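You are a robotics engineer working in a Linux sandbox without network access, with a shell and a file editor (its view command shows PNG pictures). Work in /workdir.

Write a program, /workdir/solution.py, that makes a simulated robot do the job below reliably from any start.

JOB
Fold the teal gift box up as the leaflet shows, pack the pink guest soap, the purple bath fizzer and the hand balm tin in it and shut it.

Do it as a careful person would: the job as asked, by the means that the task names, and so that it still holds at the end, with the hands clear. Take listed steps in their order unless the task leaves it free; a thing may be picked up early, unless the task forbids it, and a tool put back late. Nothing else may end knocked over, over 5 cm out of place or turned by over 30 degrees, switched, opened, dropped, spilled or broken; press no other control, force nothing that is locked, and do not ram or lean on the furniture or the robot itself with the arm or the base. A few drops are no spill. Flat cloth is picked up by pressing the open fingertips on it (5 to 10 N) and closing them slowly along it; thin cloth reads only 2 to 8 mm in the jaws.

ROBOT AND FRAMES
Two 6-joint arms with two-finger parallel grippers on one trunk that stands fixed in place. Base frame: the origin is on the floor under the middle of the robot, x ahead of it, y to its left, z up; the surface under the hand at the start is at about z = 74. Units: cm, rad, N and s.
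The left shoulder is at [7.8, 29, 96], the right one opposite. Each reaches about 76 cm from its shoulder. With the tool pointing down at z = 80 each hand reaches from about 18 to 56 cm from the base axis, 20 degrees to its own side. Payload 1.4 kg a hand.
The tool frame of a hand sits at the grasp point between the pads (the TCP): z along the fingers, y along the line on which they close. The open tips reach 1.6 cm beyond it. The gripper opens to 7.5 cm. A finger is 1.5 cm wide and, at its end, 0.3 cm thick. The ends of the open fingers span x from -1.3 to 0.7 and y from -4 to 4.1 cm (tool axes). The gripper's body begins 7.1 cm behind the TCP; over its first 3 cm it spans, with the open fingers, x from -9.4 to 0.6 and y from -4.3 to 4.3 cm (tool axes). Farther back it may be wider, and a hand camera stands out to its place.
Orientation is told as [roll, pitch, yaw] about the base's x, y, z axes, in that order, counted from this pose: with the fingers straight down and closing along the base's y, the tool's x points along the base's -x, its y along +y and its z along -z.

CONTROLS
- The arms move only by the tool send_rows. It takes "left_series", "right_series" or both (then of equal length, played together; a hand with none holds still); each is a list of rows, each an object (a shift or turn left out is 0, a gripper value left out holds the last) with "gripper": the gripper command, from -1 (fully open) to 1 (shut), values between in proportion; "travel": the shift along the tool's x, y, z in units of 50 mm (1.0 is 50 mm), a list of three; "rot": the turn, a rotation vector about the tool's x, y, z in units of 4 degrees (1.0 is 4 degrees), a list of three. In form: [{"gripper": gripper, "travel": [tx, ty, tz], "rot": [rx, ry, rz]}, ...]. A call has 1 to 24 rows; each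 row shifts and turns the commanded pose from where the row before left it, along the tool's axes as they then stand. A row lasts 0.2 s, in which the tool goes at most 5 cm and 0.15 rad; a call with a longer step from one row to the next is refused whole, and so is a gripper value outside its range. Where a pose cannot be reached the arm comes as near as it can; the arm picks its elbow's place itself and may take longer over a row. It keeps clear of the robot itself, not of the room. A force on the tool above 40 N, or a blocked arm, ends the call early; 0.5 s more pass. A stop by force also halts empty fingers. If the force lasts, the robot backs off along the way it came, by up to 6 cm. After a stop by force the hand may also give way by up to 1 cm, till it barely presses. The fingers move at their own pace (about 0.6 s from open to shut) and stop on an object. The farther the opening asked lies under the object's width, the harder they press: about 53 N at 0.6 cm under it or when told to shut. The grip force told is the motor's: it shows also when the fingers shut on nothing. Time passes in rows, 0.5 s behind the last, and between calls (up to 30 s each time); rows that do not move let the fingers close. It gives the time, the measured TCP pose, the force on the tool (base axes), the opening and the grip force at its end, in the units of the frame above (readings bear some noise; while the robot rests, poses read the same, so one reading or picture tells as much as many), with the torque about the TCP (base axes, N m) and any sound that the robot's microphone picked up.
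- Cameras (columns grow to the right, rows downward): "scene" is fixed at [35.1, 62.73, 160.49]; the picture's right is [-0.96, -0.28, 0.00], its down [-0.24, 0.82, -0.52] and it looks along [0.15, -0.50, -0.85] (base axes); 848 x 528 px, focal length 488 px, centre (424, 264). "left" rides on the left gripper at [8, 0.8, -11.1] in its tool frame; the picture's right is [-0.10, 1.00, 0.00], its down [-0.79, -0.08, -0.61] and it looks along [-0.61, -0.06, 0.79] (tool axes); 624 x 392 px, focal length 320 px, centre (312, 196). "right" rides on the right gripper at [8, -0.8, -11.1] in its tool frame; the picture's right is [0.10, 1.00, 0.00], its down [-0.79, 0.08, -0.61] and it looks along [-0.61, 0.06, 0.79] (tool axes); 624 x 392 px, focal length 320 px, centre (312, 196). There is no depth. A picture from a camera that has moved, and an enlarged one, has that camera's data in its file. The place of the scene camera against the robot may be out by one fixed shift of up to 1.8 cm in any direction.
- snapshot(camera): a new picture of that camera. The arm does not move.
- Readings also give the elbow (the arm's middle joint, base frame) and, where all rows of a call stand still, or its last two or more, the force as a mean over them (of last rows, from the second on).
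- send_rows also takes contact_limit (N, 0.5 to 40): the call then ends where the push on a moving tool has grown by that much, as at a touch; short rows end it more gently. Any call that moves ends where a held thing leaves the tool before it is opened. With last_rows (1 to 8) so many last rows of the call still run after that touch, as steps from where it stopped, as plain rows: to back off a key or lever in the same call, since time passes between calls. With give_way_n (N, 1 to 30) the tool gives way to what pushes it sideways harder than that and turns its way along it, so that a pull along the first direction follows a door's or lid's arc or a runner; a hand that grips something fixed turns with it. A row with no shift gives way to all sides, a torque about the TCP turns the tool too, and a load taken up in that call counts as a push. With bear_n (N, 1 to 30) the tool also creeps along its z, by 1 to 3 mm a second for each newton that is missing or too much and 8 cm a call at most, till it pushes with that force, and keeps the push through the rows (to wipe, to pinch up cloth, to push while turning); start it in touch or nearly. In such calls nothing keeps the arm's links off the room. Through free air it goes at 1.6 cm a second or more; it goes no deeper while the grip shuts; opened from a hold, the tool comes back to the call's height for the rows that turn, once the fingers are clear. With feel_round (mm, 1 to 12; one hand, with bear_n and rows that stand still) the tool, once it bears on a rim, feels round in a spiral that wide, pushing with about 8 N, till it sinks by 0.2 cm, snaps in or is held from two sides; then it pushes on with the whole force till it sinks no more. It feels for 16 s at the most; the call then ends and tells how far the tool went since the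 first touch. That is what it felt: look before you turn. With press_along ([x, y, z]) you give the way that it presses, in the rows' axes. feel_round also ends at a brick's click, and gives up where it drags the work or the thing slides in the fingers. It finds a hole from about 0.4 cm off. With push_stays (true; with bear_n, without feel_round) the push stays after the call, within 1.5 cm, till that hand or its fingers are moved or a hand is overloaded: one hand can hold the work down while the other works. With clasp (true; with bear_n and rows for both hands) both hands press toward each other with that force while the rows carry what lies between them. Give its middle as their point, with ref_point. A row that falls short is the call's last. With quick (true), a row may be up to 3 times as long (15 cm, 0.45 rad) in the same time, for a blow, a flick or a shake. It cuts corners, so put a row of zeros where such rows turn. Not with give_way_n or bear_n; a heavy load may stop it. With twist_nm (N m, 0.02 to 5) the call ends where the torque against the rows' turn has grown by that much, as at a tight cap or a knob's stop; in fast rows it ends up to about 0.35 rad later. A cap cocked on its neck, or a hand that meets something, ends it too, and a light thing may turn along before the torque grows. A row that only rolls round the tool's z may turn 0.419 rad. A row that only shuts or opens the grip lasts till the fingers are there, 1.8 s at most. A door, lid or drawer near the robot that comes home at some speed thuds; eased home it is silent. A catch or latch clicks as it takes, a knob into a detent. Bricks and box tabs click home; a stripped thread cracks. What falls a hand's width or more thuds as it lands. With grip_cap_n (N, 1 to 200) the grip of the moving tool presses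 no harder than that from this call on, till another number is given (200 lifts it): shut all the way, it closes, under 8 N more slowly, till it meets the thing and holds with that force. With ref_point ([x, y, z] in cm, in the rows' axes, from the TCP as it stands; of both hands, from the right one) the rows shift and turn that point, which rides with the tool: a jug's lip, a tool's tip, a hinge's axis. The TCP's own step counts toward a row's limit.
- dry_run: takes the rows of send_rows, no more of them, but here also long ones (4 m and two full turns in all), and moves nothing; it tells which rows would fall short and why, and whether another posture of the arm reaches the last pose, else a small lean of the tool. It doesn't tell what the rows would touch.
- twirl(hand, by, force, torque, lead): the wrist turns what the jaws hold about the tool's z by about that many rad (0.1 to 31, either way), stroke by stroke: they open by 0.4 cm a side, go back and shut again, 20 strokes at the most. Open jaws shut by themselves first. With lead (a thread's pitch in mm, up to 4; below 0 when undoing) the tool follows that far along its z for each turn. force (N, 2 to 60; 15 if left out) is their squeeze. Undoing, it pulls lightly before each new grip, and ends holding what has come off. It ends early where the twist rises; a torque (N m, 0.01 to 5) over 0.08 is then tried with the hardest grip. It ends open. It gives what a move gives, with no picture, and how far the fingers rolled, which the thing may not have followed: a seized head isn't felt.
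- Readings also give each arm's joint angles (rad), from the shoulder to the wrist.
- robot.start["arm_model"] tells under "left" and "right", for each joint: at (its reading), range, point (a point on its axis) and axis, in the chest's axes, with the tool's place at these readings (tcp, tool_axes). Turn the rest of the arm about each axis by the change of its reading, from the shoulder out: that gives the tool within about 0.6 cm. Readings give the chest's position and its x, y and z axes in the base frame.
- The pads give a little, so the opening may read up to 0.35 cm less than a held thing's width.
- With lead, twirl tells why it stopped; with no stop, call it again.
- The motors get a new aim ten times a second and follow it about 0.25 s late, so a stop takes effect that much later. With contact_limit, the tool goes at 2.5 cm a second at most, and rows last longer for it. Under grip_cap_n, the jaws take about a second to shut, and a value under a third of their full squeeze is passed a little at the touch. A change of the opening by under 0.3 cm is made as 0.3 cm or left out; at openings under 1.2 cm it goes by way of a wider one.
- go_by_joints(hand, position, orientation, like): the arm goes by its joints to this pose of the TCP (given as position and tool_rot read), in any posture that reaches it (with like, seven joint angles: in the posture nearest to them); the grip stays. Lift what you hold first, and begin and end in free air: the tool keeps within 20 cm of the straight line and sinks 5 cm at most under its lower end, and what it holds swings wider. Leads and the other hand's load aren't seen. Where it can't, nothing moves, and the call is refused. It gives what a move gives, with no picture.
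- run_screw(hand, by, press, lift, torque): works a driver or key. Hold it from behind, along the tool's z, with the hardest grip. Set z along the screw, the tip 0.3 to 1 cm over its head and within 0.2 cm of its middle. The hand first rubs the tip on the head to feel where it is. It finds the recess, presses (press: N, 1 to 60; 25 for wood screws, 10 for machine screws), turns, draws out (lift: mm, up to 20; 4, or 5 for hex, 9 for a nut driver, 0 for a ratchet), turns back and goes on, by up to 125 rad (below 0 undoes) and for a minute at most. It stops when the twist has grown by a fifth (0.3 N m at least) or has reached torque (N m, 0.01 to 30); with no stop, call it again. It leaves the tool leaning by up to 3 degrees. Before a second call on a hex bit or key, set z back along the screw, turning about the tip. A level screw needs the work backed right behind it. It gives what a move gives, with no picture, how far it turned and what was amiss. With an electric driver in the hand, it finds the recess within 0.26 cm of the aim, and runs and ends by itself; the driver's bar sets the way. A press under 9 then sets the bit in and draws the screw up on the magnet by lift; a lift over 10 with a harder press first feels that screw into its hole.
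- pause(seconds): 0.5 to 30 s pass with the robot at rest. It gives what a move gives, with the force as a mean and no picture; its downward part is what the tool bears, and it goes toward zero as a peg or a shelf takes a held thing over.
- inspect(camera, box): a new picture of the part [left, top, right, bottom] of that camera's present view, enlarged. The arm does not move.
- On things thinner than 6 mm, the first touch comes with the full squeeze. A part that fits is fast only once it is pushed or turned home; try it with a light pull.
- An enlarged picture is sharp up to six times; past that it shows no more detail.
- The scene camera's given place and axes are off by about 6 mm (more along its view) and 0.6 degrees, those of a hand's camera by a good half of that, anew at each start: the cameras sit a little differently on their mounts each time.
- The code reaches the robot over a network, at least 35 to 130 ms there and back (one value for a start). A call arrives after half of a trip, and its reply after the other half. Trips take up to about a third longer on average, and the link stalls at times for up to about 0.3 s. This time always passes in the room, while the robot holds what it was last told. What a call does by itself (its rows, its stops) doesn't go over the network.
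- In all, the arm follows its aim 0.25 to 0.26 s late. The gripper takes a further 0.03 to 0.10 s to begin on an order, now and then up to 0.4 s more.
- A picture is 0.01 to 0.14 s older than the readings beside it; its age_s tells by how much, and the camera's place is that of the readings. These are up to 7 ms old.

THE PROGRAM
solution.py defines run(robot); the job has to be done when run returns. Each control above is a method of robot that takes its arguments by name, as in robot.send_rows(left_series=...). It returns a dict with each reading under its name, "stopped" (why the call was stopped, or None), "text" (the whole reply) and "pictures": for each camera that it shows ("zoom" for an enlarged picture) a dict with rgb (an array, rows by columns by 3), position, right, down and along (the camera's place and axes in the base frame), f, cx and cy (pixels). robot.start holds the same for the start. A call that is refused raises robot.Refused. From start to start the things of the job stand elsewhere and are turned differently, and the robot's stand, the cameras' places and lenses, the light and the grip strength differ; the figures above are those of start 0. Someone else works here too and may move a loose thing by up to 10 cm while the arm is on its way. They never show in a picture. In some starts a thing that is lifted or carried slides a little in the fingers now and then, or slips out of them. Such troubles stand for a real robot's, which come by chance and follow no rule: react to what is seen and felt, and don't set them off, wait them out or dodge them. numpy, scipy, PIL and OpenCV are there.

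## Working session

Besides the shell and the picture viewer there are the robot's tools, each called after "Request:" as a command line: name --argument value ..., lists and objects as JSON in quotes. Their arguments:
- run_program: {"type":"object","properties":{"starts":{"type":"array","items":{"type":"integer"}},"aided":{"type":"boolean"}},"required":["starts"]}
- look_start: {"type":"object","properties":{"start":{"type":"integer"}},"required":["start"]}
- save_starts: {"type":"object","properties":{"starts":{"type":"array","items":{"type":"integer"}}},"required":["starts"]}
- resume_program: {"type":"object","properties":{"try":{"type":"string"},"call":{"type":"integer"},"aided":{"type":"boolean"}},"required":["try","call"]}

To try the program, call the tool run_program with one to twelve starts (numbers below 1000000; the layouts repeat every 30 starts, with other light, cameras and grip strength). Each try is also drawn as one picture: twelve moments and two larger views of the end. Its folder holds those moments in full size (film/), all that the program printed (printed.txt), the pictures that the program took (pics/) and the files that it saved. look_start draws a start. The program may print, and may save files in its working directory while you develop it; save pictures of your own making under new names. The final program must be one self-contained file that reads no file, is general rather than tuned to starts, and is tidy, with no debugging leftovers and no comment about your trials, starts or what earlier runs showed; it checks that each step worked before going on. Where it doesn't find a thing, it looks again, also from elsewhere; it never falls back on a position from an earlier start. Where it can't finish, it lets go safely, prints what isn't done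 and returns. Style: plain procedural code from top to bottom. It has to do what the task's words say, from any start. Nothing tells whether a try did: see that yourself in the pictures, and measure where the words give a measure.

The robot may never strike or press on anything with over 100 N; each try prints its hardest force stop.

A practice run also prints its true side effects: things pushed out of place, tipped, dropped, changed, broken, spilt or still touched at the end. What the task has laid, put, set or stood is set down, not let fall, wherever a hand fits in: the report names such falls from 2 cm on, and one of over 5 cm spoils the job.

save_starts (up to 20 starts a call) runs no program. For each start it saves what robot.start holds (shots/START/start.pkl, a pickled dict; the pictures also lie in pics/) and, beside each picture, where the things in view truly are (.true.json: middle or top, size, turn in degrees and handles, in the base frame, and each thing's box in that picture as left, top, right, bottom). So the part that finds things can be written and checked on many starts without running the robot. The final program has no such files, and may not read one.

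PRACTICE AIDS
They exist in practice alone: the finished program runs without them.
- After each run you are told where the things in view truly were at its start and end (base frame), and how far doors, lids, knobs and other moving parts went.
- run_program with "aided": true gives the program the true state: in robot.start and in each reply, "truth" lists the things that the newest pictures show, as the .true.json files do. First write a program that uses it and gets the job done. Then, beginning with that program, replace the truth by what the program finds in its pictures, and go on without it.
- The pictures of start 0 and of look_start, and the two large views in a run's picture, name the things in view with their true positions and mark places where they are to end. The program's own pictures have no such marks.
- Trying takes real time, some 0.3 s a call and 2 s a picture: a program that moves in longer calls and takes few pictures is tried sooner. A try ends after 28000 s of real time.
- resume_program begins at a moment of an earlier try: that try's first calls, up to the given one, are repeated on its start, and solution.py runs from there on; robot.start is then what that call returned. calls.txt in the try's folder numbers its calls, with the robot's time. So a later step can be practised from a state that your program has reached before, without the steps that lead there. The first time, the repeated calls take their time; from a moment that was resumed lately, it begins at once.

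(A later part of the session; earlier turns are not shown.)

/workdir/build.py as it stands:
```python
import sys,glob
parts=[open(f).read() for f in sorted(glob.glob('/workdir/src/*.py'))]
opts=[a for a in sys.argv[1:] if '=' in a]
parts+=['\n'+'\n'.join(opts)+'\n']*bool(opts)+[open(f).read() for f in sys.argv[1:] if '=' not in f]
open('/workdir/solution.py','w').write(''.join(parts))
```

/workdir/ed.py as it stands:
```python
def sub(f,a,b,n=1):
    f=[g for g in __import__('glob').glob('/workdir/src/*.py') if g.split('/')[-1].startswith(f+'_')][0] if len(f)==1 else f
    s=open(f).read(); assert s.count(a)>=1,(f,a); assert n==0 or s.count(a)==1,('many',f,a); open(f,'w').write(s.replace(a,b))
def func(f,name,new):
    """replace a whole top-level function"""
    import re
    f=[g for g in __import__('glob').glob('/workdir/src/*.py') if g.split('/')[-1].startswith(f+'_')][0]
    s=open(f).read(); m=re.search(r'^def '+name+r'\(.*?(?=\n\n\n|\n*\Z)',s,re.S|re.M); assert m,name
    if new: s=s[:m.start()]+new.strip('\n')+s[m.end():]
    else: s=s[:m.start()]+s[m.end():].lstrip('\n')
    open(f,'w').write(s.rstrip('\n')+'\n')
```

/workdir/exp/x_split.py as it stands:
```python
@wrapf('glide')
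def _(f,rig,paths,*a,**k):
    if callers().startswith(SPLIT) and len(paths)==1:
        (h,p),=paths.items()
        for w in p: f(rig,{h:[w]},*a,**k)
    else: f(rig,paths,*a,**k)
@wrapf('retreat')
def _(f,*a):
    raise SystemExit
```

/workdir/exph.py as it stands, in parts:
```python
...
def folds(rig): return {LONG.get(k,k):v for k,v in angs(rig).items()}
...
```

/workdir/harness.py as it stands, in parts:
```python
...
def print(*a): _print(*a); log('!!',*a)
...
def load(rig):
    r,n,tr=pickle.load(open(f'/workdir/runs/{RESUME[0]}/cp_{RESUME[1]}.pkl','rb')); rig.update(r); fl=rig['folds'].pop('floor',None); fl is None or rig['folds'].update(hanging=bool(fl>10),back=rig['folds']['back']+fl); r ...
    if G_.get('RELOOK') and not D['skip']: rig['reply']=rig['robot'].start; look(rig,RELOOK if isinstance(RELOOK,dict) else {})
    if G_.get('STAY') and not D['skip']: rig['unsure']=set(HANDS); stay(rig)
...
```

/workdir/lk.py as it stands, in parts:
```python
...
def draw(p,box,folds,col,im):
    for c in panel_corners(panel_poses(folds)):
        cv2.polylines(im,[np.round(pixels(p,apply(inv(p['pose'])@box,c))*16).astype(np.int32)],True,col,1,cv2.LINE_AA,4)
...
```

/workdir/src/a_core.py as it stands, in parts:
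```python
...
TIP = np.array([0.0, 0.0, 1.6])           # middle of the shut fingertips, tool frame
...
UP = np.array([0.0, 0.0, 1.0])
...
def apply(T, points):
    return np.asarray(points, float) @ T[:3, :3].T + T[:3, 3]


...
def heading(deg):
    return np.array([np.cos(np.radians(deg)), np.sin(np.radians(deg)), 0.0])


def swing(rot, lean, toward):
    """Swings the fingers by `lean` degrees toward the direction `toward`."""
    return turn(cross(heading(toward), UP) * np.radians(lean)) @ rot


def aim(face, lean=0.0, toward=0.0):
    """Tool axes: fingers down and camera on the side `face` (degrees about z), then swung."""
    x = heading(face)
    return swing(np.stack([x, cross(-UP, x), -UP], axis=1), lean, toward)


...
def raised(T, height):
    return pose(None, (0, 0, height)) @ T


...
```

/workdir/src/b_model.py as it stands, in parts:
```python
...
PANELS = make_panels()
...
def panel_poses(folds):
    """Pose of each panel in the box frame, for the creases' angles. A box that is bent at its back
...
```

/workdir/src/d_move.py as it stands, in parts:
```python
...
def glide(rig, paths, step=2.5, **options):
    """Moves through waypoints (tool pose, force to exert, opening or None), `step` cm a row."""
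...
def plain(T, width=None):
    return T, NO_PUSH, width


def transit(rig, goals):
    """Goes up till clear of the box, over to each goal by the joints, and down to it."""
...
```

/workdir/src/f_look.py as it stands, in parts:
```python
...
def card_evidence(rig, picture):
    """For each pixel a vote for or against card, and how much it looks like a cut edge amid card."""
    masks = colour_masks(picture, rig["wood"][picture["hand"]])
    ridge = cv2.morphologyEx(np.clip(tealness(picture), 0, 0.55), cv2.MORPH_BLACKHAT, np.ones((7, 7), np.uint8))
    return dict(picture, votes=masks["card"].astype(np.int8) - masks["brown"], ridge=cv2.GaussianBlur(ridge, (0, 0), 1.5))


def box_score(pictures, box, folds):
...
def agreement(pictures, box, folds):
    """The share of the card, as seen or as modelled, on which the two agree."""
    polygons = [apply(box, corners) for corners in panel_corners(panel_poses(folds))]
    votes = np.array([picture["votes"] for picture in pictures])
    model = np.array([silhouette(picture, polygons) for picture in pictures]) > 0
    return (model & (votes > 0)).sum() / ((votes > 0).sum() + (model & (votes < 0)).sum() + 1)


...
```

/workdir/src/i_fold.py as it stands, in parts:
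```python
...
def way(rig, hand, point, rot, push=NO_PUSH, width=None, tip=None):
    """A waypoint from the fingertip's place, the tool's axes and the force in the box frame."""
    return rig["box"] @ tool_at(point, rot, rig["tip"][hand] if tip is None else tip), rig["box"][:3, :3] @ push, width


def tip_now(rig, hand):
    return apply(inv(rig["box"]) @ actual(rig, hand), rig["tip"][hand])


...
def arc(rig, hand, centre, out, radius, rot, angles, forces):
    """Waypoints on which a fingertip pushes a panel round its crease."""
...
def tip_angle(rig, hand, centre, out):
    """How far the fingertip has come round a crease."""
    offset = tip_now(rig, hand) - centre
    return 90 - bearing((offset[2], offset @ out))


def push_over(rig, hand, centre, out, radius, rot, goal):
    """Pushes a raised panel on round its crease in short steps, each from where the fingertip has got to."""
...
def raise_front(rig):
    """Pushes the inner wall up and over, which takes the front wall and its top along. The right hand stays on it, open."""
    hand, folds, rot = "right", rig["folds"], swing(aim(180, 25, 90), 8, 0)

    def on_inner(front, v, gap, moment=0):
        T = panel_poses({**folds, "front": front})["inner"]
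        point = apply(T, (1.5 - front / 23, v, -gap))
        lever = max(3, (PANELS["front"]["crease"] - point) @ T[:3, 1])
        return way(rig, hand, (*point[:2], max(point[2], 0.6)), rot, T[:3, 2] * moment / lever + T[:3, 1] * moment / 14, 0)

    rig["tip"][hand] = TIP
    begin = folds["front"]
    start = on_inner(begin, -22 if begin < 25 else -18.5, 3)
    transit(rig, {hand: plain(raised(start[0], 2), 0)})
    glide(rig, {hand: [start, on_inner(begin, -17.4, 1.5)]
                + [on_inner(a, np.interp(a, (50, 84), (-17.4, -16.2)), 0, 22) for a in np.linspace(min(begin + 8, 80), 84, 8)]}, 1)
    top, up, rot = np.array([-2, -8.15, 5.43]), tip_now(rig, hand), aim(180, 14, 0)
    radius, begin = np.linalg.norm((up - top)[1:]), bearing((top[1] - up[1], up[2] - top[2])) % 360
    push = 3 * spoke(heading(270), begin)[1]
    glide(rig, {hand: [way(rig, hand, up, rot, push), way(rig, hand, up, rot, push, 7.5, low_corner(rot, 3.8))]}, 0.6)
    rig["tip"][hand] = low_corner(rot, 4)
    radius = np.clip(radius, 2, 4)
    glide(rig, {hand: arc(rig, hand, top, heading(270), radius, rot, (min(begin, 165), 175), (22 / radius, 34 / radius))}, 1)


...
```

Request:
resume_program --try "111_start315" --call 297 --aided true

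```text
start 315: the program ran to its end; ended at 680 s after 24 calls; force stops 0; side effects: wb box is still touched; wb box inner is still touched; picture: runs/112_start315/film.png
truly, at the start (base frame, cm): teal gift box middle [49.4, 32.4, 74.1], turned 151.0 degrees; pink guest soap middle [51.5, -7.3, 75.2], turned -18.0 degrees; teal gift box inside top [49.3, 32.3, 74.3], turned 151.0 degrees; purple bath fizzer middle [55.6, -17.1, 75.1], turned 145.0 degrees; hand balm tin middle [67.4, 4.8, 75.0], turned 108.0 degrees; teal gift box right lid wing middle [29.2, 19.0, 74.1], turned to 0.0 degrees (shut 90.0, open 0.0); teal gift box right back ear middle [33.4, 28.9, 74.1], turned to 0.0 degrees (shut 90.0, open 0.0); teal gift box lid middle [39.2, 13.9, 74.1], turned to -0.0 degrees (shut 90.0, open 0.0); teal gift box back wall middle [44.2, 22.9, 74.1], turned to -0.0 degrees (shut 90.0, open 0.0); teal gift box lid flap middle [34.4, 5.3, 74.1], turned to 0.0 degrees (shut 90.0, open 0.0); teal gift box right side middle [38.6, 38.4, 74.1], turned to 0.0 degrees (shut 90.0, open 0.0); teal gift box left lid wing middle [48.9, 8.2, 74.1], turned to 0.0 degrees (shut 90.0, open 0.0); teal gift box left back ear middle [55.0, 17.1, 74.1], turned to 0.0 degrees (shut 90.0, open 0.0); teal gift box left side middle [60.2, 26.5, 74.1], turned to -0.0 degrees (shut 90.0, open 0.0); teal gift box right front ear middle [43.8, 47.8, 74.1], turned to -0.0 degrees (shut 90.0, open 0.0); teal gift box front wall middle [54.6, 41.9, 74.1], turned to -0.0 degrees (shut 90.0, open 0.0)
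truly, at the end (base frame, cm): teal gift box middle [42.0, -6.5, 74.1], turned -19.0 degrees; pink guest soap middle [36.3, -38.1, 75.2], turned -1.0 degrees; teal gift box inside top [42.0, -6.3, 74.3], turned -19.0 degrees; purple bath fizzer middle [46.3, -38.1, 75.1], turned 138.0 degrees; hand balm tin middle [53.6, -38.0, 75.0], turned 95.0 degrees; teal gift box wall top middle [39.2, -14.7, 79.4], turned to 89.7 degrees (shut 90.0, open 0.0); teal gift box inner wall middle [40.1, -11.9, 79.4], turned to 12.1 degrees (shut 90.0, open 0.0); teal gift box front wall middle [39.2, -14.6, 76.8], turned to 80.6 degrees (shut 90.0, open 0.0); teal gift box right back ear middle [50.9, -1.1, 76.9], turned to 86.2 degrees (shut 90.0, open 0.0); teal gift box left front ear middle [33.0, -11.8, 76.8], turned to 88.9 degrees (shut 90.0, open 0.0); teal gift box right side middle [51.1, -9.6, 76.8], turned to 89.0 degrees (shut 90.0, open 0.0); teal gift box back wall middle [45.4, 3.8, 74.2], turned to 0.0 degrees (shut 90.0, open 0.0); teal gift box right front ear middle [45.8, -16.1, 76.9], turned to 88.9 degrees (shut 90.0, open 0.0); teal gift box left back ear middle [38.1, 3.3, 76.8], turned to 85.2 degrees (shut 90.0, open 0.0); teal gift box left side middle [32.8, -3.4, 76.8], turned to 89.1 degrees (shut 90.0, open 0.0); teal gift box lid middle [48.7, 13.5, 74.2], turned to -0.0 degrees (shut 90.0, open 0.0)
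truly, parts that move: teal gift box right lid wing turns from 90 (shut) to 0 (open) degrees: 0 at the start, 0 to 2.5 on the way, 1.2 at the end; teal gift box right back ear turns from 90 (shut) to 0 (open) degrees: 0 at the start, -78.9 to 118.8 on the way, 86.2 at the end; teal gift box lid turns from 90 (shut) to 0 (open) degrees: -0 at the start, -0.2 to 1.5 on the way, -0 at the end; teal gift box back wall turns from 90 (shut) to 0 (open) degrees: -0 at the start, -2 to 1.3 on the way, 0 at the end; teal gift box lid flap turns from 90 (shut) to 0 (open) degrees: 0 at the start, 0 to 0 on the way, 0 at the end; teal gift box right side turns from 90 (shut) to 0 (open) degrees: 0 at the start, 0 to 161.5 on the way, 89 at the end; teal gift box left lid wing turns from 90 (shut) to 0 (open) degrees: 0 at the start, 0 to 0 on the way, 0 at the end; teal gift box left back ear turns from 90 (shut) to 0 (open) degrees: 0 at the start, -78.9 to 147.7 on the way, 85.2 at the end
```

```bash
cd /workdir && d=$(ls -d runs/* | tail -1); echo $d; cut -c1-170 $d/steps.txt
```

```text
runs/112_start315
CP 4.2 call 297 t648 the front wall
 655 hold_down:8 L[1.9 1.9 0.7] F[0.8 -0.4 -23.3] box[0. 0.2] -1 t0 be+=86 side+=87 be-=85 side-=90 fe+=86 front=8 fe-=86
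 660 raise_front:14 R[1.2 -22.5 1.] F[0.4 1.7 -2.9] box[0. 0.2] -1 t0 
 662 raise_front:14 R[1. -19.9 0.1] F[0.4 6. -4.4] box[0. 0.2] -1 t0 front=5 top=-2
 662 raise_front:14 R[1.1 -19.7 1.9] F[0.3 8.9 -4.] box[0. 0.2] -1 t0 front=14
 663 raise_front:14 R[1.1 -19.2 3.5] F[0. 9.5 -4.3] box[0. 0.2] -1 t0 front=19 top=3 inner=3
 664 raise_front:14 R[1.2 -18. 5.3] F[-0.4 9.4 -5.1] box[0. 0.2] -1 t0 front=25 top=9 inner=8
 665 raise_front:14 R[1.2 -16.3 6.9] F[-1. 8. -4.8] box[0. 0.2] -1 t0 front=33 top=14 inner=12
 666 raise_front:14 R[0.6 -13.9 7.8] F[-1.2 4.7 -2.2] box[0. 0.2] -1 t0 front=50 top=11 inner=10
 667 raise_front:14 R[-0.4 -12.1 8.1] F[-1.1 3. -1.5] box[0. 0.2] -1 t0 front=63 top=8 inner=7
 668 raise_front:14 R[-1. -10.5 8.4] F[-0.8 3.3 -3.] box[0. 0.2] -1 t0 fe+=88 front=74 fe-=88
 669 raise_front:14 R[-1.3 -9.1 8.6] F[-0.8 3.8 -4.1] box[0. 0.2] -1 t0 front=83
 671 raise_front:19 R[-1.2 -8.3 9.] F[0.7 1.4 -0.9] box[0. 0.2] -1 t0 fe+=90 front=89 top=6 inner=5
 673 raise_front:19 R[-0.9 -12.1 9.1] F[1. 1.7 -1.] box[0. 0.2] -1 t0 
 674 raise_front:22 R[-1.4 -6.7 9.5] F[0.6 4.6 -0.9] box[0. 0.2] -1 t0 top=13 inner=11 fe-=90
 674 raise_front:22 R[-1.4 -6.3 9.4] F[0.2 5.2 -2.1] box[0. 0.2] -1 t0 top=16 inner=13
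 675 raise_front:22 R[-1.4 -5.6 9.1] F[-0.3 4.6 -1.4] box[0.1 0.2] -1 t0 top=24
 676 raise_front:22 R[-1.3 -5.2 8.8] F[-0.1 4.9 -3.5] box[0.1 0.2] -1 t0 top=31
 677 raise_front:22 R[-1.4 -4.7 8.3] F[-0.3 4.3 -4.] box[0.1 0.2] -1 t0 top=39
 678 raise_front:22 R[-1.4 -4.3 7.8] F[-0.1 3.4 -5.8] box[0.1 0.2] -1 t0 top=46
 678 raise_front:22 R[-1.3 -3.9 7.3] F[-0.3 2. -6.7] box[0.1 0.2] -1 t0 top=54
 679 raise_front:22 R[-1.4 -3.9 6.3] F[-0.3 0.4 -6.6] box[0.1 0.2] -1 t0 top=66
 680 raise_front:22 R[-1.5 -4.8 5.2] F[-0.7 -0.2 -6.9] box[0.1 0.2] -1 t0 side+=89 front=81 top=90
END wall 69 cpu 1
```

```bash
cd /workdir && cp -r src old/src_111 && cat > /tmp/e.py <<'E'
from ed import *
sub('i','''    hand, folds, rot = "right", rig["folds"], swing(aim(180, 25, 90), 8, 0)

    def on_inner(front, v, gap, moment=0):
        T = panel_poses({**folds, "front": front})["inner"]
        point = apply(T, (1.5 - front / 23, v, -gap))
        lever = max(3, (PANELS["front"]["crease"] - point) @ T[:3, 1])
        return way(rig, hand, (*point[:2], max(point[2], 0.6)), rot, T[:3, 2] * moment / lever + T[:3, 1] * moment / 14, 0)

    rig["tip"][hand] = TIP
    begin = folds["front"]
    start = on_inner(begin, -22 if begin < 25 else -18.5, 3)
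    transit(rig, {hand: plain(raised(start[0], 2), 0)})
    glide(rig, {hand: [start, on_inner(begin, -17.4, 1.5)]
''','''    hand, begin, lowest = "right", rig["folds"]["front"], 0

    def on_inner(front, v, gap, moment=0):
        T = panel_poses({**rig["folds"], "front": front})["inner"]
        point, rot = apply(T, (1.5 - front / 23, v, -gap)), swing(aim(180, np.interp(front, (15, 50), (38, 25)), 90), 8, 0)
        lever = max(3, (PANELS["front"]["crease"] - point) @ T[:3, 1])
        return way(rig, hand, (*point[:2], max(point[2], lowest)), rot, T[:3, 2] * moment / lever + T[:3, 1] * moment / 14, 0)

    rig["tip"][hand] = TIP
    outside = -22 if begin < 25 else -18.5
    start = on_inner(begin, outside, 3)[0]
    transit(rig, {hand: plain(raised(start, 2), 0)})
    glide(rig, {hand: [plain(start), (start, -2 * UP, None)]}, 0.46)
    lowest = min(tip_now(rig, hand)[2] + 0.4, 1)          # just clear of the table, where the tip has touched it
    glide(rig, {hand: [on_inner(begin, outside, 3), on_inner(begin, -17.4, 1.5)]
''')
sub('i','''    glide(rig, {hand: arc(rig, hand, top, heading(270), radius, rot, (min(begin, 165), 175), (22 / radius, 34 / radius))}, 1)
''','''    push_over(rig, hand, top, heading(270), radius, rot, 140)
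    begin = min(tip_angle(rig, hand, top, heading(270)), 165)
    glide(rig, {hand: arc(rig, hand, top, heading(270), radius, rot, (begin, 175), (22 / radius, 34 / radius))}, 1)
''')
E
PYTHONPATH=. python3 /tmp/e.py && python3 build.py "RESUME=('111_start315','4.2')" "SPLIT='raise_front:17'" harness.py exp/x_split.py; sed -n '/^def raise_front/,/^def straddle/p' src/i_fold.py | cat -n | sed -n 14,22p | cut -c1-100
```

```text
    14	    transit(rig, {hand: plain(raised(start, 2), 0)})
    15	    glide(rig, {hand: [plain(start), (start, -2 * UP, None)]}, 0.46)
    16	    lowest = min(tip_now(rig, hand)[2] + 0.4, 1)          # just clear of the table, where th
    17	    glide(rig, {hand: [on_inner(begin, outside, 3), on_inner(begin, -17.4, 1.5)]
    18	                + [on_inner(a, np.interp(a, (50, 84), (-17.4, -16.2)), 0, 22) for a in np.lin
    19	    top, up, rot = np.array([-2, -8.15, 5.43]), tip_now(rig, hand), aim(180, 14, 0)
    20	    radius, begin = np.linalg.norm((up - top)[1:]), bearing((top[1] - up[1], up[2] - top[2]))
    21	    push = 3 * spoke(heading(270), begin)[1]
    22	    glide(rig, {hand: [way(rig, hand, up, rot, push), way(rig, hand, up, rot, push, 7.5, low_
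```

Request:
resume_program --try "111_start315" --call 297 --aided true

```text
start 315: the program ran to its end; ended at 673 s after 11 calls; force stops 0; side effects: wb box is still touched; wb box inner is still touched; picture: runs/113_start315/film.png
truly, at the start (base frame, cm): teal gift box middle [49.4, 32.4, 74.1], turned 151.0 degrees; pink guest soap middle [51.5, -7.3, 75.2], turned -18.0 degrees; teal gift box inside top [49.3, 32.3, 74.3], turned 151.0 degrees; purple bath fizzer middle [55.6, -17.1, 75.1], turned 145.0 degrees; hand balm tin middle [67.4, 4.8, 75.0], turned 108.0 degrees; teal gift box right lid wing middle [29.2, 19.0, 74.1], turned to 0.0 degrees (shut 90.0, open 0.0); teal gift box right back ear middle [33.4, 28.9, 74.1], turned to 0.0 degrees (shut 90.0, open 0.0); teal gift box lid middle [39.2, 13.9, 74.1], turned to -0.0 degrees (shut 90.0, open 0.0); teal gift box back wall middle [44.2, 22.9, 74.1], turned to -0.0 degrees (shut 90.0, open 0.0); teal gift box lid flap middle [34.4, 5.3, 74.1], turned to 0.0 degrees (shut 90.0, open 0.0); teal gift box right side middle [38.6, 38.4, 74.1], turned to 0.0 degrees (shut 90.0, open 0.0); teal gift box left lid wing middle [48.9, 8.2, 74.1], turned to 0.0 degrees (shut 90.0, open 0.0); teal gift box left back ear middle [55.0, 17.1, 74.1], turned to 0.0 degrees (shut 90.0, open 0.0); teal gift box left side middle [60.2, 26.5, 74.1], turned to -0.0 degrees (shut 90.0, open 0.0); teal gift box right front ear middle [43.8, 47.8, 74.1], turned to -0.0 degrees (shut 90.0, open 0.0); teal gift box front wall middle [54.6, 41.9, 74.1], turned to -0.0 degrees (shut 90.0, open 0.0)
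truly, at the end (base frame, cm): teal gift box middle [41.9, -6.5, 74.1], turned -19.0 degrees; pink guest soap middle [36.3, -38.1, 75.2], turned -1.0 degrees; teal gift box inside top [42.0, -6.3, 74.3], turned -19.0 degrees; purple bath fizzer middle [46.3, -38.1, 75.1], turned 138.0 degrees; hand balm tin middle [53.6, -38.0, 75.0], turned 95.0 degrees; teal gift box wall top middle [39.3, -14.4, 79.5], turned to 85.3 degrees (shut 90.0, open 0.0); teal gift box inner wall middle [40.2, -11.6, 79.5], turned to 11.3 degrees (shut 90.0, open 0.0); teal gift box front wall middle [39.3, -14.5, 76.8], turned to 84.4 degrees (shut 90.0, open 0.0); teal gift box right back ear middle [51.0, -1.1, 76.9], turned to 86.2 degrees (shut 90.0, open 0.0); teal gift box left front ear middle [33.0, -11.8, 76.8], turned to 89.2 degrees (shut 90.0, open 0.0); teal gift box right side middle [51.2, -9.6, 76.8], turned to 88.1 degrees (shut 90.0, open 0.0); teal gift box back wall middle [45.4, 3.8, 74.2], turned to 0.0 degrees (shut 90.0, open 0.0); teal gift box right front ear middle [45.9, -16.1, 76.9], turned to 89.1 degrees (shut 90.0, open 0.0); teal gift box left back ear middle [38.1, 3.3, 76.8], turned to 85.2 degrees (shut 90.0, open 0.0); teal gift box left side middle [32.8, -3.4, 76.8], turned to 89.1 degrees (shut 90.0, open 0.0); teal gift box lid middle [48.7, 13.5, 74.2], turned to -0.0 degrees (shut 90.0, open 0.0)
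truly, parts that move: teal gift box right lid wing turns from 90 (shut) to 0 (open) degrees: 0 at the start, 0 to 0 on the way, 0 at the end; teal gift box right back ear turns from 90 (shut) to 0 (open) degrees: 0 at the start, 0 to 86.2 on the way, 86.2 at the end; teal gift box lid turns from 90 (shut) to 0 (open) degrees: -0 at the start, -0 to 0.1 on the way, -0 at the end; teal gift box back wall turns from 90 (shut) to 0 (open) degrees: -0 at the start, -0.1 to -0 on the way, 0 at the end; teal gift box lid flap turns from 90 (shut) to 0 (open) degrees: 0 at the start, 0 to 0 on the way, 0 at the end; teal gift box right side turns from 90 (shut) to 0 (open) degrees: 0 at the start, 0 to 88.1 on the way, 88.1 at the end; teal gift box left lid wing turns from 90 (shut) to 0 (open) degrees: 0 at the start, 0 to 0 on the way, 0 at the end; teal gift box left back ear turns from 90 (shut) to 0 (open) degrees: 0 at the start, 0 to 85.2 on the way, 85.2 at the end
```

```bash
cd /workdir && d=$(ls -d runs/* | tail -1); echo $d; cut -c1-170 $d/steps.txt
```

```text
runs/113_start315
CP 4.2 call 297 t648 the front wall
 655 hold_down:8 L[1.9 1.6 0.7] F[0.7 -0.1 -22.9] box[0. 0.2] -1 t0 be+=86 side+=87 be-=85 side-=90 fe+=86 front=8 fe-=86
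 661 raise_front:14 R[1.1 -22.7 -0.2] F[0.7 1.8 -3.] box[0. 0.2] -1 t0 
 666 raise_front:16 R[-1.2 -9. 8.6] F[-0.8 3.4 -3.8] box[0. 0.2] -1 t0 fe+=89 front=84 top=6 inner=6 fe-=89
 669 raise_front:21 R[-1.1 -12.1 9.] F[1.3 1.8 -1.1] box[0. 0.2] -1 t0 front=90
 670 push_over:10 R[-1.7 -7.4 8.9] F[-0. 3.4 -3.8] box[0. 0.2] -1 t0 top=10 inner=8
 671 push_over:10 R[-1.7 -6.6 8.6] F[0.2 4.3 -5.] box[0. 0.2] -1 t0 top=17 inner=13
 671 push_over:10 R[-1.7 -5.9 8.1] F[0.2 4.7 -6.7] box[0. 0.2] -1 t0 top=31
 672 push_over:10 R[-1.6 -5.3 7.5] F[0. 4.4 -6.7] box[0. 0.2] -1 t0 fe+=90 top=43
 673 raise_front:26 R[-1.5 -5.2 5.4] F[-0.6 0.3 -8.5] box[0. 0.2] -1 t0 front=84 top=85
END wall 44 cpu 1
```

```bash
cd /workdir && python3 build.py "RESUME=('111_start350','4.2')" "RELOOK={'front':20,'top':22,'inner':0}" MAXSTEPS=1 UNTIL=4 STAY=1 harness.py
```

```text
(no output)
```

Request:
resume_program --try "111_start350" --call 283 --aided true

```text
start 350: the program ran to its end; ended at 659 s after 35 calls; force stops 0; side effects: none; picture: runs/114_start350/film.png
truly, at the start (base frame, cm): teal gift box middle [41.7, 17.9, 74.1], turned -4.0 degrees; pink guest soap middle [69.2, -14.9, 75.2], turned -91.0 degrees; teal gift box inside top [41.7, 18.0, 74.3], turned -4.0 degrees; purple bath fizzer middle [50.2, -19.8, 75.1], turned -136.0 degrees; hand balm tin middle [59.8, -9.0, 75.0], turned -117.0 degrees; teal gift box left side middle [29.4, 18.8, 74.1], turned to 0.0 degrees (shut 90.0, open 0.0); teal gift box back wall middle [42.5, 28.7, 74.1], turned to -0.0 degrees (shut 90.0, open 0.0); teal gift box left back ear middle [30.2, 29.5, 74.1], turned to 0.0 degrees (shut 90.0, open 0.0); teal gift box front wall middle [40.9, 7.1, 74.1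], turned to -0.0 degrees (shut 90.0, open 0.0); teal gift box left front ear middle [28.6, 8.0, 74.1], turned to -0.0 degrees (shut 90.0, open 0.0); teal gift box wall top middle [40.7, 4.1, 74.1], turned to -0.0 degrees (shut 90.0, open 0.0); teal gift box right side middle [54.0, 17.0, 74.1], turned to 0.0 degrees (shut 90.0, open 0.0); teal gift box inner wall middle [40.5, 1.1, 74.1], turned to -0.0 degrees (shut 90.0, open 0.0); teal gift box right back ear middle [54.7, 27.7, 74.1], turned to 0.0 degrees (shut 90.0, open 0.0); teal gift box lid middle [43.2, 38.9, 74.1], turned to 0.0 degrees (shut 90.0, open 0.0); teal gift box right front ear middle [53.2, 6.2, 74.1], turned to -0.0 degrees (shut 90.0, open 0.0)
truly, at the end (base frame, cm): teal gift box middle [39.8, -6.3, 74.2], turned -11.0 degrees; pink guest soap middle [57.5, -29.4, 75.2], turned -179.0 degrees; teal gift box inside top [39.9, -6.1, 74.3], turned -11.0 degrees; purple bath fizzer middle [40.8, -31.9, 75.1], turned -143.0 degrees; hand balm tin middle [48.4, -31.9, 75.0], turned -124.0 degrees; teal gift box left side middle [30.3, -4.5, 76.8], turned to 90.0 degrees (shut 90.0, open 0.0); teal gift box wall top middle [38.4, -14.0, 79.4], turned to 93.0 degrees (shut 90.0, open 0.0); teal gift box inner wall middle [38.4, -13.6, 76.8], turned to 86.2 degrees (shut 90.0, open 0.0); teal gift box front wall middle [38.3, -14.3, 76.8], turned to 89.5 degrees (shut 90.0, open 0.0); teal gift box left lid wing middle [32.7, 16.9, 74.2], turned to 1.3 degrees (shut 90.0, open 0.0); teal gift box left back ear middle [34.7, 2.9, 76.8], turned to 85.7 degrees (shut 90.0, open 0.0); teal gift box lid middle [43.7, 14.5, 74.1], turned to 0.0 degrees (shut 90.0, open 0.0); teal gift box lid flap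 middle [45.5, 24.2, 74.2], turned to 0.1 degrees (shut 90.0, open 0.0); teal gift box back wall middle [41.8, 4.4, 74.2], turned to -0.0 degrees (shut 90.0, open 0.0); teal gift box right side middle [49.3, -8.1, 76.8], turned to 90.0 degrees (shut 90.0, open 0.0); teal gift box right back ear middle [47.9, 0.4, 76.8], turned to 85.4 degrees (shut 90.0, open 0.0)
truly, parts that move: teal gift box left side turns from 90 (shut) to 0 (open) degrees: 0 at the start, 0 to 161.5 on the way, 90 at the end; teal gift box back wall turns from 90 (shut) to 0 (open) degrees: -0 at the start, -0.6 to 1.6 on the way, -0 at the end; teal gift box left back ear turns from 90 (shut) to 0 (open) degrees: 0 at the start, -78.9 to 151.2 on the way, 85.7 at the end; teal gift box front wall turns from 90 (shut) to 0 (open) degrees: -0 at the start, -0.7 to 90.5 on the way, 89.5 at the end; teal gift box left front ear turns from 90 (shut) to 0 (open) degrees: -0 at the start, -78.9 to 148.2 on the way, 89.6 at the end; teal gift box wall top turns from 90 (shut) to 0 (open) degrees: -0 at the start, -0.1 to 97.1 on the way, 93 at the end; teal gift box right side turns from 90 (shut) to 0 (open) degrees: 0 at the start, 0 to 161.5 on the way, 90 at the end; teal gift box inner wall turns from 90 (shut) to 0 (open) degrees: -0 at the start, -0 to 108.9 on the way, 86.2 at the end
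```

```bash
cd /workdir && d=$(ls -d runs/* | tail -1); echo $d; cut -c1-150 $d/steps.txt | head -60
```

```text
runs/114_start350
 look264 [39.5 -6.2] -11 ag0.97 err[0.1 -0.] 0.5 front=19/20 top=23/22 inner=9/2
CP 4.2 call 266 t602 the front wall
 610 hold_down:8 L[2.1 1.9 0.6] F[0.2 -0.7 -22.1] box[-0.1 0.] -0 t0 side-=87 be-=86 front=20 fe-=76 top=22 side+=89 inner=2 be+=86 fe+=86
 615 raise_front:14 R[0.5 -21.4 6.1] F[0.3 0.4 -1.] box[-0.1 0.] -0 t0 
 620 raise_front:16 R[-1.9 -8.1 8.] F[-0.3 3.1 -3.4] box[-0.1 0.] -0 t0 side-=83 front=79 fe-=88 top=34 inner=6 fe+=89
 623 raise_front:21 R[-1. -10.1 8.5] F[0.2 0.6 0.] box[-0.1 0.] -0 t0 front=87 top=36 inner=8
 624 push_over:10 R[-1.6 -5.6 7.4] F[0.3 1.3 -3.4] box[-0.1 0.] -0 t0 front=90 fe-=94 top=44 inner=10
 626 raise_front:26 R[-1.9 -5.6 5.2] F[-0.5 0.1 -8.8] box[-0.1 0.] -0 t0 side-=89 front=83 fe-=89 top=89 inner=13
 628 retreat:2 L[1.8 9.7 9.3] F[-0. 0.3 1.2] box[-0.1 0.] -0 t0 top=91
 630 roll_front:12 R[-1.9 -6. 4.8] F[-1.2 2.5 -11.1] box[-0.1 -0.4] -0 t0 inner=17
 632 roll_front:12 R[-3.1 -5.3 1.9] F[-0.9 -0.6 -3.7] box[-0.5 -0.9] -0 t0 front=88 top=97 inner=41
 633 roll_front:12 R[-3.4 -6. 1.] F[-0.4 -0.2 -4.9] box[-0.7 -1.1] -0 t0 inner=53
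 634 roll_front:12 R[-3.6 -6.7 0.6] F[0.2 0. -5.] box[-0.9 -0.8] 1 t0 inner=64
 STOP 635.9 stopped in row 3 (right hand): the held thing left the tool; the commanded pose is now the measured one
 636 roll_front:12 R[-3.4 -6.6 0.7] F[-0. -0. 0.1] box[-0.7 -0.4] 2 t0 top=76 inner=88
 638 roll_front:12 R[-2.7 -6.3 1.2] F[0.3 0. 1.] box[-0.1 0.1] 2 t1 
 640 roll_front:17 R[-2.9 -7.8 1.] F[0.1 -0.1 0.7] box[-0.1 0.2] -0 t1 front=90 top=71 inner=109
 grip right 0.84
 642 fold_front:14 R[-3.1 -7.9 0.8] F[0.2 -0.1 -5.] box[-0.3 0.1] -0 t0 
 SOUND 643.2 heard: click, click
 643 fold_front:14 R[-3.1 -7.9 0.7] F[0.2 -0.2 -11.] box[-0.3 0.1] -0 t0 top=80 inner=100
 644 fold_front:17 R[-3.1 -7.9 0.7] F[0.1 0.1 -0.4] box[-0.3 0.1] -0 t0 
 646 let_go:2 R[-4.1 -8.1 4.3] F[-0.2 -0.2 1.5] box[-0.3 0.1] -0 t0 
 654 press_top:5 R[-0.2 -7.8 5.4] F[0.6 0.1 -23.6] box[-0.3 0.1] -0 t0 top=93 inner=86
 656 press_top:6 R[-0.1 -7.9 8.6] F[-0.4 0.1 2.3] box[-0.3 0.1] -0 t0 
 look296 [39.4 -6.1] -11 ag0.97 err[0.2 -0.] 1.1 front=90/90 top=88/93 inner=1/86
CP 5.0 call 296 t659 fold_lid
END wall 129 cpu 2
```

```bash
cd /workdir && cat src/h_things.py
```

```text
# ---------------------------------------------------------------- the things to pack

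def ring(radius):
    return [radius * heading(angle)[:2] for angle in range(0, 360, 20)]


def solid(outline, heights):
    return np.array([(*point, z) for point in outline for z in heights])


# shape: the part that has the thing's colour; size: its length and width; slot: its place in the box
THINGS = {"soap": {"shape": solid(both_halves([(3.8, -2.4), (3.8, 2.4)]), (1.2, 2.4)), "size": (7.8, 5.0), "slot": (-0.3, 3.6)},
          "fizzer": {"shape": solid(ring(2.35), (0.6, 2.2)), "size": (4.8, 4.8), "slot": (-5.6, -2.9)},
          "tin": {"shape": solid(ring(2.15), (2.0,)), "size": (5.2, 5.2), "slot": (5.3, -2.8)}}
LEANS = (12, 0, 22, -15, 31, 39, -25)     # of the hand in taking a thing off the table, the best first


def find_thing(rig, picture, name, share=0.25):
    """The thing's pose in a picture, and how many pixels bear it out; None if less than that share of it does."""
    masks, shape = colour_masks(picture, rig["wood"][picture["hand"]]), THINGS[name]["shape"]
    own = cv2.morphologyEx(masks[name].astype(np.uint8), cv2.MORPH_CLOSE, np.ones((3, 3), np.uint8))
    if name == "soap":
        own[cv2.dilate(masks["fizzer"].astype(np.uint8), np.ones((11, 11), np.uint8)) > 0] = 0
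    votes = np.where(own > 0, 1, -1 * (masks["table"] | masks["card"])).astype(np.int8)
    above, seen = from_above(picture, picture["pose"], own.astype(np.float32), 2.0)
    above = cv2.blur(above * (seen & (GROUND[..., 0] < 76) & (on_table(rig, GROUND) > -2)), (13, 13))
    if above.max() < 0.08:
        return None

    def covering(x):
        return silhouette(picture, [apply(flat_pose(*x), shape)])

    def score(x):
        return cv2.sumElems(votes * covering(x).view(np.int8))[0]

    at = GROUND[np.unravel_index(above.argmax(), above.shape)][:2]
    yaws = range(0, 180, 30) if name == "soap" else [0]
    x, best = max((climb(score, (*at, yaw), (1.2, 1.2, 16 * (name == "soap")), 5) for yaw in yaws), key=lambda fit: fit[1])
    return (flat_pose(*x), best) if best > max(60, share * covering(x).sum()) else None


def has_moved(rig, name, T):
    return np.linalg.norm(T[:2, 3] - rig["things"][name][:2, 3]) > 2.5


def look_from(rig, hand, x, y):
    """A picture from above a place; if this hand's camera washes the colours out, from as near as the other's gets."""
    if rig["wood"][hand][1] > GLARE:
        hand, y = other(hand), SIDE[hand] * min(SIDE[hand] * y, 11)
    make_room(rig, hand, y)
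    transit(rig, {hand: lookout(rig, hand, x, y)})
    return take(rig, hand)


def find_things(rig, names):
    """Looks for things from one place after another, till each has been seen."""
    missing = set(names)
    last = np.clip(np.mean([T[1, 3] for name, T in rig["things"].items() if name in names] or -20), -38, -8)
    for hand, x, y in (("right", 25, last), ("right", 32, -8), ("right", 36, -32), ("left", 32, 12), ("left", 26, 34)):
        picture = look_from(rig, hand, x, y)
        for name in THINGS:
            found = find_thing(rig, picture, name)
            if found:
                missing.discard(name)
                if name not in rig["things"] or has_moved(rig, name, found[0]):
                    rig["things"][name] = found[0]
        if not missing:
            return
    raise RuntimeError(f"not found: {', '.join(sorted(missing))}")


def gap_to_things(rig, name, points):
    """The least distance of points from the things other than the named one."""
    gaps = [np.inf]
    for other_name, T in rig["things"].items():
        if other_name != name:
            local, half = np.abs(apply(inv(T), points)[:, :2]), np.array(THINGS[other_name]["size"]) / 2
            radius = 0.5 if other_name == "soap" else half[0]
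            gaps.append(np.linalg.norm(np.maximum(local - half + radius, 0), axis=1).min() - radius)
    return min(gaps)


def fingers_fit(rig, name, T, width):
    """Whether the fingers, opened so far, are clear of the other things and of the box's walls."""
    points = apply(T, [(x, s * (width / 2 + 0.3), 1.6 - up) for s in (-1, 1) for up in range(5) for x in (0.6, -0.5 - 0.9 * up)])
    poses = panel_poses(rig["folds"])
    walls = np.concatenate([apply(rig["box"] @ P, RIM["at"][RIM["panel"] == k]) for k, P in enumerate(poses.values())])
    gaps = np.linalg.norm(walls[walls[:, 2] > TABLE + 1.5, None, :2] - points[points[:, 2] < TABLE + 5.8, :2], axis=-1)
    return gap_to_things(rig, name, points[points[:, 2] < TABLE + 2.8]) > 0.5 and gaps.min(initial=9) > 0.6


def grasps(rig, name, leans):
    """The right hand's poses that can take a thing, the handiest first: a few for each lean."""
    thing, poses = rig["things"][name], []
    easy = 180 + bearing(thing[:2, 3] - SHOULDER["right"]) / 2
    faces = yaw_of(thing) + np.array([0, 180]) if name == "soap" else easy + np.arange(-100, 101, 20)
    for lean in leans:
        tools = (tool_at(thing[:3, 3] + (0.6 + abs(lean) / 150) * UP - lean / 80 * heading(face), aim(face, lean, face + 180))
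                 for face in sorted(faces, key=lambda f: abs(wrap(f - easy))))
        able = (T for T in tools if fingers_fit(rig, name, T, 7.5) and fits(rig, "right", T) and reaches(rig, "right", raised(T, 7)))
        poses += [T for _, T in zip(range(2), able)]
    return poses


def plan_carry(rig, name, places, leans):
    """The hand's poses for taking a thing and for setting it down on the first of the places that will do, or None."""
    thing, (length, width) = rig["things"][name], THINGS[name]["size"]
    outline = solid(both_halves([(length / 2, v * width / 2) for v in (-1, 0, 1)]) + [(0, width / 2), (0, -width / 2)]
                    if name == "soap" else ring(width / 2), (0,))
    poses = grasps(rig, name, leans)
    for at, face in places:
        for T in poses:
            move = pose(None, at - thing[:3, 3]) @ about(thing[:3, 3], UP * np.radians(face - yaw_of(T)))
            if (gap_to_things(rig, name, apply(move @ thing, outline)) > 0.5 and fingers_fit(rig, name, move @ T, width + 1)
                    and fits(rig, "right", move @ T) and reaches(rig, "right", raised(move @ T, 7))):
                return T, move @ T
    return None


def draw_nearer(rig, name):
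    """Slides a thing that can't be taken where it lies, with the fingertips on the rear of its top, so that it doesn't tip."""
    at = rig["things"][name][:3, 3]
    best = bearing(np.array([40, -30]) - at[:2])
    for length in (10, 6):
        for direction in best + np.array([0, -25, 25, -50, 50, -80, 80, -120, 120]):
            track = at + np.linspace(0, length, 4)[:, None] * heading(direction)
            if rig["folds"]["front"] > 45 and (np.abs(apply(inv(rig["box"]), track[-1])[:2]) < (17, 15.5)).all():
                continue
            if gap_to_things(rig, name, track[1:]) > THINGS[name]["size"][0] / 2 + 0.5 and on_table(rig, track[-1]) > 5:
                points = track - heading(direction) + (THINGS[name]["shape"][:, 2].max() - 0.5) * UP
                plan = plan_stroke(rig, points, (8, 25, -15, 40, -28, 52, 62))
                if plan:
                    stroke(rig, *plan, points, 4, 2.5)
                    return
    raise RuntimeError(f"the {name} can't be reached")


def close_view(rig, at, plan):
    """A picture of the thing at a place, if possible from just over the pose in which it is to be taken."""
    hand = "right"
    if rig["wood"][hand][1] > GLARE:
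        return look_from(rig, hand, max(at[0] - 8, 34), at[1])
    over = tool_at((max(at[0], 30), at[1], TABLE + 9), aim(180 + bearing(at[:2] - SHOULDER[hand]), 10, 0))
    make_room(rig, hand, max(at[1], plan[1][1, 3]) if plan else at[1])
    transit(rig, {hand: plain(raised(plan[0], 5), 7.5) if plan else within_reach(rig, hand, over)})
    return take(rig, hand)


def approach(rig, name, make_plan):
    """Looks at a thing from near by till it is seen where it was expected. Gives the plan for carrying it, or None."""
    rig["tip"]["right"] = TIP
    plan = make_plan()
    for _ in range(3):
        found = find_thing(rig, close_view(rig, rig["things"][name][:3, 3], plan), name, 0.15)
        if not found:
            break
        moved, rig["things"][name] = has_moved(rig, name, found[0]), found[0]
        plan = make_plan()
        if not moved:
            return plan
    raise RuntimeError("it isn't where it was")


def lay_flat(rig, T):
    """Tips over a thing that stands on its edge between the fingers of the hand at T."""
    away = heading(bearing(T[:3, 1] * np.sign(T[0, 1])))
    grip(rig, "right", 7.5)
    glide(rig, {"right": [plain(pose(None, s * away + z * UP) @ T) for s, z in ((0, 3.4), (5.5, 3.4), (5.5, 6))]}, 1)


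def carry(rig, name, A, B, height):
    """Takes a thing with the hand at A and sets it down with the hand at B."""
    hand, width = "right", THINGS[name]["size"][1]
    if rows_between(actual(rig, hand), A, 9, 0.5) > 1:
        make_room(rig, hand, max(A[1, 3], B[1, 3]))
        transit(rig, {hand: plain(raised(A, 5), 7.5)})
    glide(rig, {hand: [plain(raised(A, 3.5)), plain(A)]}, 1.5)
    held = grip(rig, hand, 0, grip_cap_n=15)
    if 1.6 < held < 2.8:
        lay_flat(rig, A)
        raise RuntimeError("it stood on its edge")
    if abs(held - width + 0.1) > 0.6:
        raise RuntimeError("it isn't in the fingers")
    glide(rig, {hand: [plain(raised(A, height)), plain(raised(B, height))]}, 2.5)
    glide(rig, {hand: [plain(raised(B, 0.5)), plain(B), (B, -1.5 * UP, None)]}, 1.3)
    if actual(rig, hand)[2, 3] > B[2, 3] + 1.6:
        glide(rig, {hand: [plain(raised(B, height)), plain(raised(A, height)), plain(A)]}, 2)
        raise RuntimeError("something is in its place")
    grip(rig, hand, width + 1)
    glide(rig, {hand: [plain(raised(B, height + 1))]}, 2)
    rig["things"][name] = B @ inv(A) @ rig["things"][name]


def move_thing(rig, name, arrived, places, leans, height):
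    """Carries a thing to one of the places, if need be by way of a handier one, until it is seen to have arrived.
    What has only got there by a mishap is set down anew."""
    def make_plan():
        plan = plan_carry(rig, name, places(), leans)
        return plan if plan or arrived(rig["things"][name]) else plan_carry(rig, name, free_spots(rig, name)[:8], LEANS)

    mishap = False
    for _ in range(9):
        if arrived(rig["things"][name]) and not mishap:
            return
        try:
            plan, mishap = approach(rig, name, make_plan), False
            if plan:
                carry(rig, name, *plan, height)
            elif not arrived(rig["things"][name]):
                draw_nearer(rig, name)
        except RuntimeError as error:
            mishap = True
            print(f"Trouble with the {name}: {error}.")
            stand_clear(rig)
            look(rig, {})
        find_things(rig, [name])
    if not arrived(rig["things"][name]):
        raise RuntimeError(f"the {name} didn't get to its place")


def free_spots(rig, name):
    """Places on the right of the table where a thing is out of the way and easy to take, the best first."""
    spots = GROUND[::4, ::4].reshape(-1, 3)
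    spots = spots[(spots[:, 1] < -29) & (spots[:, 0] > 31) & (on_table(rig, spots) > 6) & (on_grid(rig["room"], spots) > 6)
                  & (np.linalg.norm(spots[:, :2] - SHOULDER["right"], axis=1) < 53)]
    spots = [spot for spot in spots if gap_to_things(rig, name, spot[None]) > THINGS[name]["size"][0] / 2 + 2.2]
    return [(spot, 180) for spot in sorted(spots, key=lambda s: abs(s[1] + 37) + 0.1 * abs(s[0] - 36))[:25]]


def clear_table(rig):
    """Sets the things aside, the nearest first, to make room for folding."""
    def aside(T):
        return T[1, 3] < -28.5 and (T[1, 3] < -32 or not free_spots(rig, name) or free_spots(rig, name)[0][0][1] > -34)

    find_things(rig, THINGS)
    for name in sorted(THINGS, key=lambda n: np.linalg.norm(rig["things"][n][:2, 3] - SHOULDER["right"])):
        move_thing(rig, name, aside, lambda: free_spots(rig, name), LEANS, 3.5)


def in_box(rig, T):
    return (np.abs(apply(inv(rig["box"]), T[:3, 3])[:2]) < (7.5, 6)).all()


def slots(rig, name):
    """Places in the box, from the thing's own outward."""
    own = np.array(THINGS[name]["slot"])
    reach = (8.2 - THINGS[name]["size"][0] / 2) * np.linspace(-1, 1, 7)
    spots = sorted([own] + [np.array([u, v]) for u in reach for v in (-3, -1, 1, 3.6)], key=lambda s: np.linalg.norm(s - own))
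    return [(apply(rig["box"], (*spot, THICK)), yaw_of(rig["box"]) + 180) for spot in spots]


def pack(rig):
    find_things(rig, THINGS)
    for name in 2 * list(THINGS):         # the second round is for what has left the box meanwhile
        move_thing(rig, name, lambda T: in_box(rig, T), lambda: slots(rig, name), (15, 5, 22), 7)
    look(rig, {})
```

```bash
cd /workdir && cat > /tmp/e.py <<'E'
from ed import *
sub('i','(15, 50), (38, 25))','(15, 50), (35, 25))')
sub('i','outside = -22 if','outside = -21.2 if')
E
PYTHONPATH=. python3 /tmp/e.py; cat lk.py; grep -v "^ *\(stroke\|pred\)" runs/111_start251/log.txt | tail -16 | cut -c1-170
```

```text
# replays saved looks: python3 lk.py RUN/look_NNN.pkl ... draws model outlines
from vm import *
import glob,time
def orig(f): return f.__closure__[0].cell_contents
def load(f):
    d=pickle.load(open(f if f[0]=='/' else '/workdir/runs/'+f,'rb')); d['pics']=[unp(p) for p in d['pics']]; return d
def draw(p,box,folds,col,im):
    for c in panel_corners(panel_poses(folds)):
        cv2.polylines(im,[np.round(pixels(p,apply(inv(p['pose'])@box,c))*16).astype(np.int32)],True,col,1,cv2.LINE_AA,4)
if __name__=='__main__':
    rows=[]
    for f in sys.argv[1:]:
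        d=load(f); pics=[card_evidence(d,p) for p in d['pics']]; T,A=d['truth']; row=[]
        print(f,d['expected'],'after',agreement(pics,*d['after']),box_score(pics,*d['after']))
        if T is not None: print('truth',agreement(pics,T,A),box_score(pics,T,A),{S.sh(k):(round(v),round(d['before'][1][k]),round(d['after'][1][k])) for k,v in A.items()})
        for p in pics:
            im=p['rgb'].copy(); draw(p,*d['after'],(255,0,0),im)
            if T is not None: draw(p,T,A,(255,255,0),im)
            row.append(im)
        rows.append(np.hstack(row))
    cv2.imwrite('/workdir/a.png',np.vstack(rows)[...,::-1])
 look107 [42.4 9.9] 17 ag0.88 err[-0.1 0.2] 0.0
CP 2.2 call 107 t215 starting a side's crease
 look119 [42.6 9.9] 18 ag0.88 err[-0.1 0.1] -0.2
CP 2.3 call 119 t244 a side wall
 look139 [42.6 9.8] 18 ag0.86 err[-0.1 0.1] -0.5 side-=90/92 be-=-39/-41 fe-=-42/-41
CP 2.4 call 139 t282 a side wall
 look160 [42.6 9.9] 18 ag0.85 err[-0.1 0.2] -0.5 side+=138/92 be+=-60/-42 fe+=86/-42
!! Trouble with a side wall: side+ at 138 degrees.
 look177 [42.5 9.9] 18 ag0.86 err[-0.1 0.2] -0.4 side+=138/96 be+=4/-45 fe+=86/-45
!! Trouble with a side wall: side+ at 138 degrees.
 look194 [42.5 9.9] 18 ag0.86 err[-0.1 0.2] -0.4 side+=138/97 be+=4/-45 fe+=86/-45
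!! Trouble with a side wall: side+ at 138 degrees.
 look211 [42.5 9.9] 18 ag0.86 err[-0. 0.2] -0.2 side+=138/97 be+=4/-45 fe+=85/-45
!! Trouble with a side wall: side+ at 138 degrees.
!! Stopped, since a side wall didn't work. Not done: the side walls, the ears, the front wall, the lid's creases, packing, shutting the box.
END wall 836 cpu 14
```

```bash
cd /workdir && python3 build.py harness.py && cat vm.py && cat > /tmp/t.py <<'E'
import sys; sys.path.insert(0,'/workdir')
from lk import *
d=load('111_start251/look_160.pkl'); pics=[card_evidence(d,p) for p in d['pics']]; T,A=d['truth']
for p in pics: print(p['hand'],p['cast'],d['wood'][p['hand']],agreement([p],T,A),box_score([p],T,A),box_score([p],*d['after']))
top=[];bot=[]
for p in pics:
    im=p['rgb'].copy(); draw(p,*d['after'],(255,0,0),im); top.append(im)
    v=np.repeat(((p['votes']+1)*120).astype(np.uint8)[...,None],3,2).copy(); draw(p,T,A,(255,0,255),v); bot.append(v)
cv2.imwrite('/workdir/a.png',np.vstack([np.hstack(top),np.hstack(bot)])[...,::-1])
E
python3 /tmp/t.py
```

```text
import pickle,numpy as np,os,sys,cv2
sys.path.insert(0,'/workdir'); os.makedirs('/tmp/t',exist_ok=True); os.chdir('/tmp/t')
import solution as S
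from solution import *
print=S._print
def unp(p): return dict(p,rgb=cv2.imdecode(p['jpg'],1))
class R: truth={}
def loadmap(run):
    d=pickle.load(open(f'/workdir/runs/{run}/map.pkl','rb')); return {'wood':d['wood'],'box':d['box'],'robot':R,'dq':{h:np.zeros(6) for h in HANDS}},[unp(p) for p in d['pics']]
if __name__=='__main__':
    out=[]; S.D['misfits']=[0]
    for run in sys.argv[1:]:
        rig,pics=loadmap(run); S.map_table(rig,pics); L=[]
        for p in pics:
            im,seen=from_above(p,p['pose'],p['rgb'].astype(np.float32)); im[~seen|(im.max(-1)<60)]=np.nan; L.append(im)
        M=np.nan_to_num(np.nanmedian(L,0)).astype(np.uint8); M=cv2.resize(M,None,fx=2,fy=2)
        e=cv2.resize(np.abs(on_table(rig,GROUND)).astype(np.float32),None,fx=2,fy=2)<.15; M[e]=(255,0,0)
        cv2.drawContours(M,cv2.findContours(cv2.resize((rig['room']>0).astype(np.uint8),None,fx=2,fy=2),cv2.RETR_LIST,cv2.CHAIN_APPROX_NONE)[0],-1,(0,0,255))
        out.append(M[::-1,::-1]); print(run,edge_at(rig,0),bearing(rig['edge'][0]),*S.D['lines'][-2:])
    while len(out)%2: out.append(out[0]*0)
    cv2.imwrite('/workdir/a.png',np.vstack([np.hstack(out[i:i+2]) for i in range(0,len(out),2)])[...,::-1])
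left -0.0073177814 [5.3 5.2 4.9] 0.9793760799687854 52474.637 51356.004
right -0.017451823 [5.  5.6 5.5] 0.122906013048845 -7995.145 -4898.8457
```

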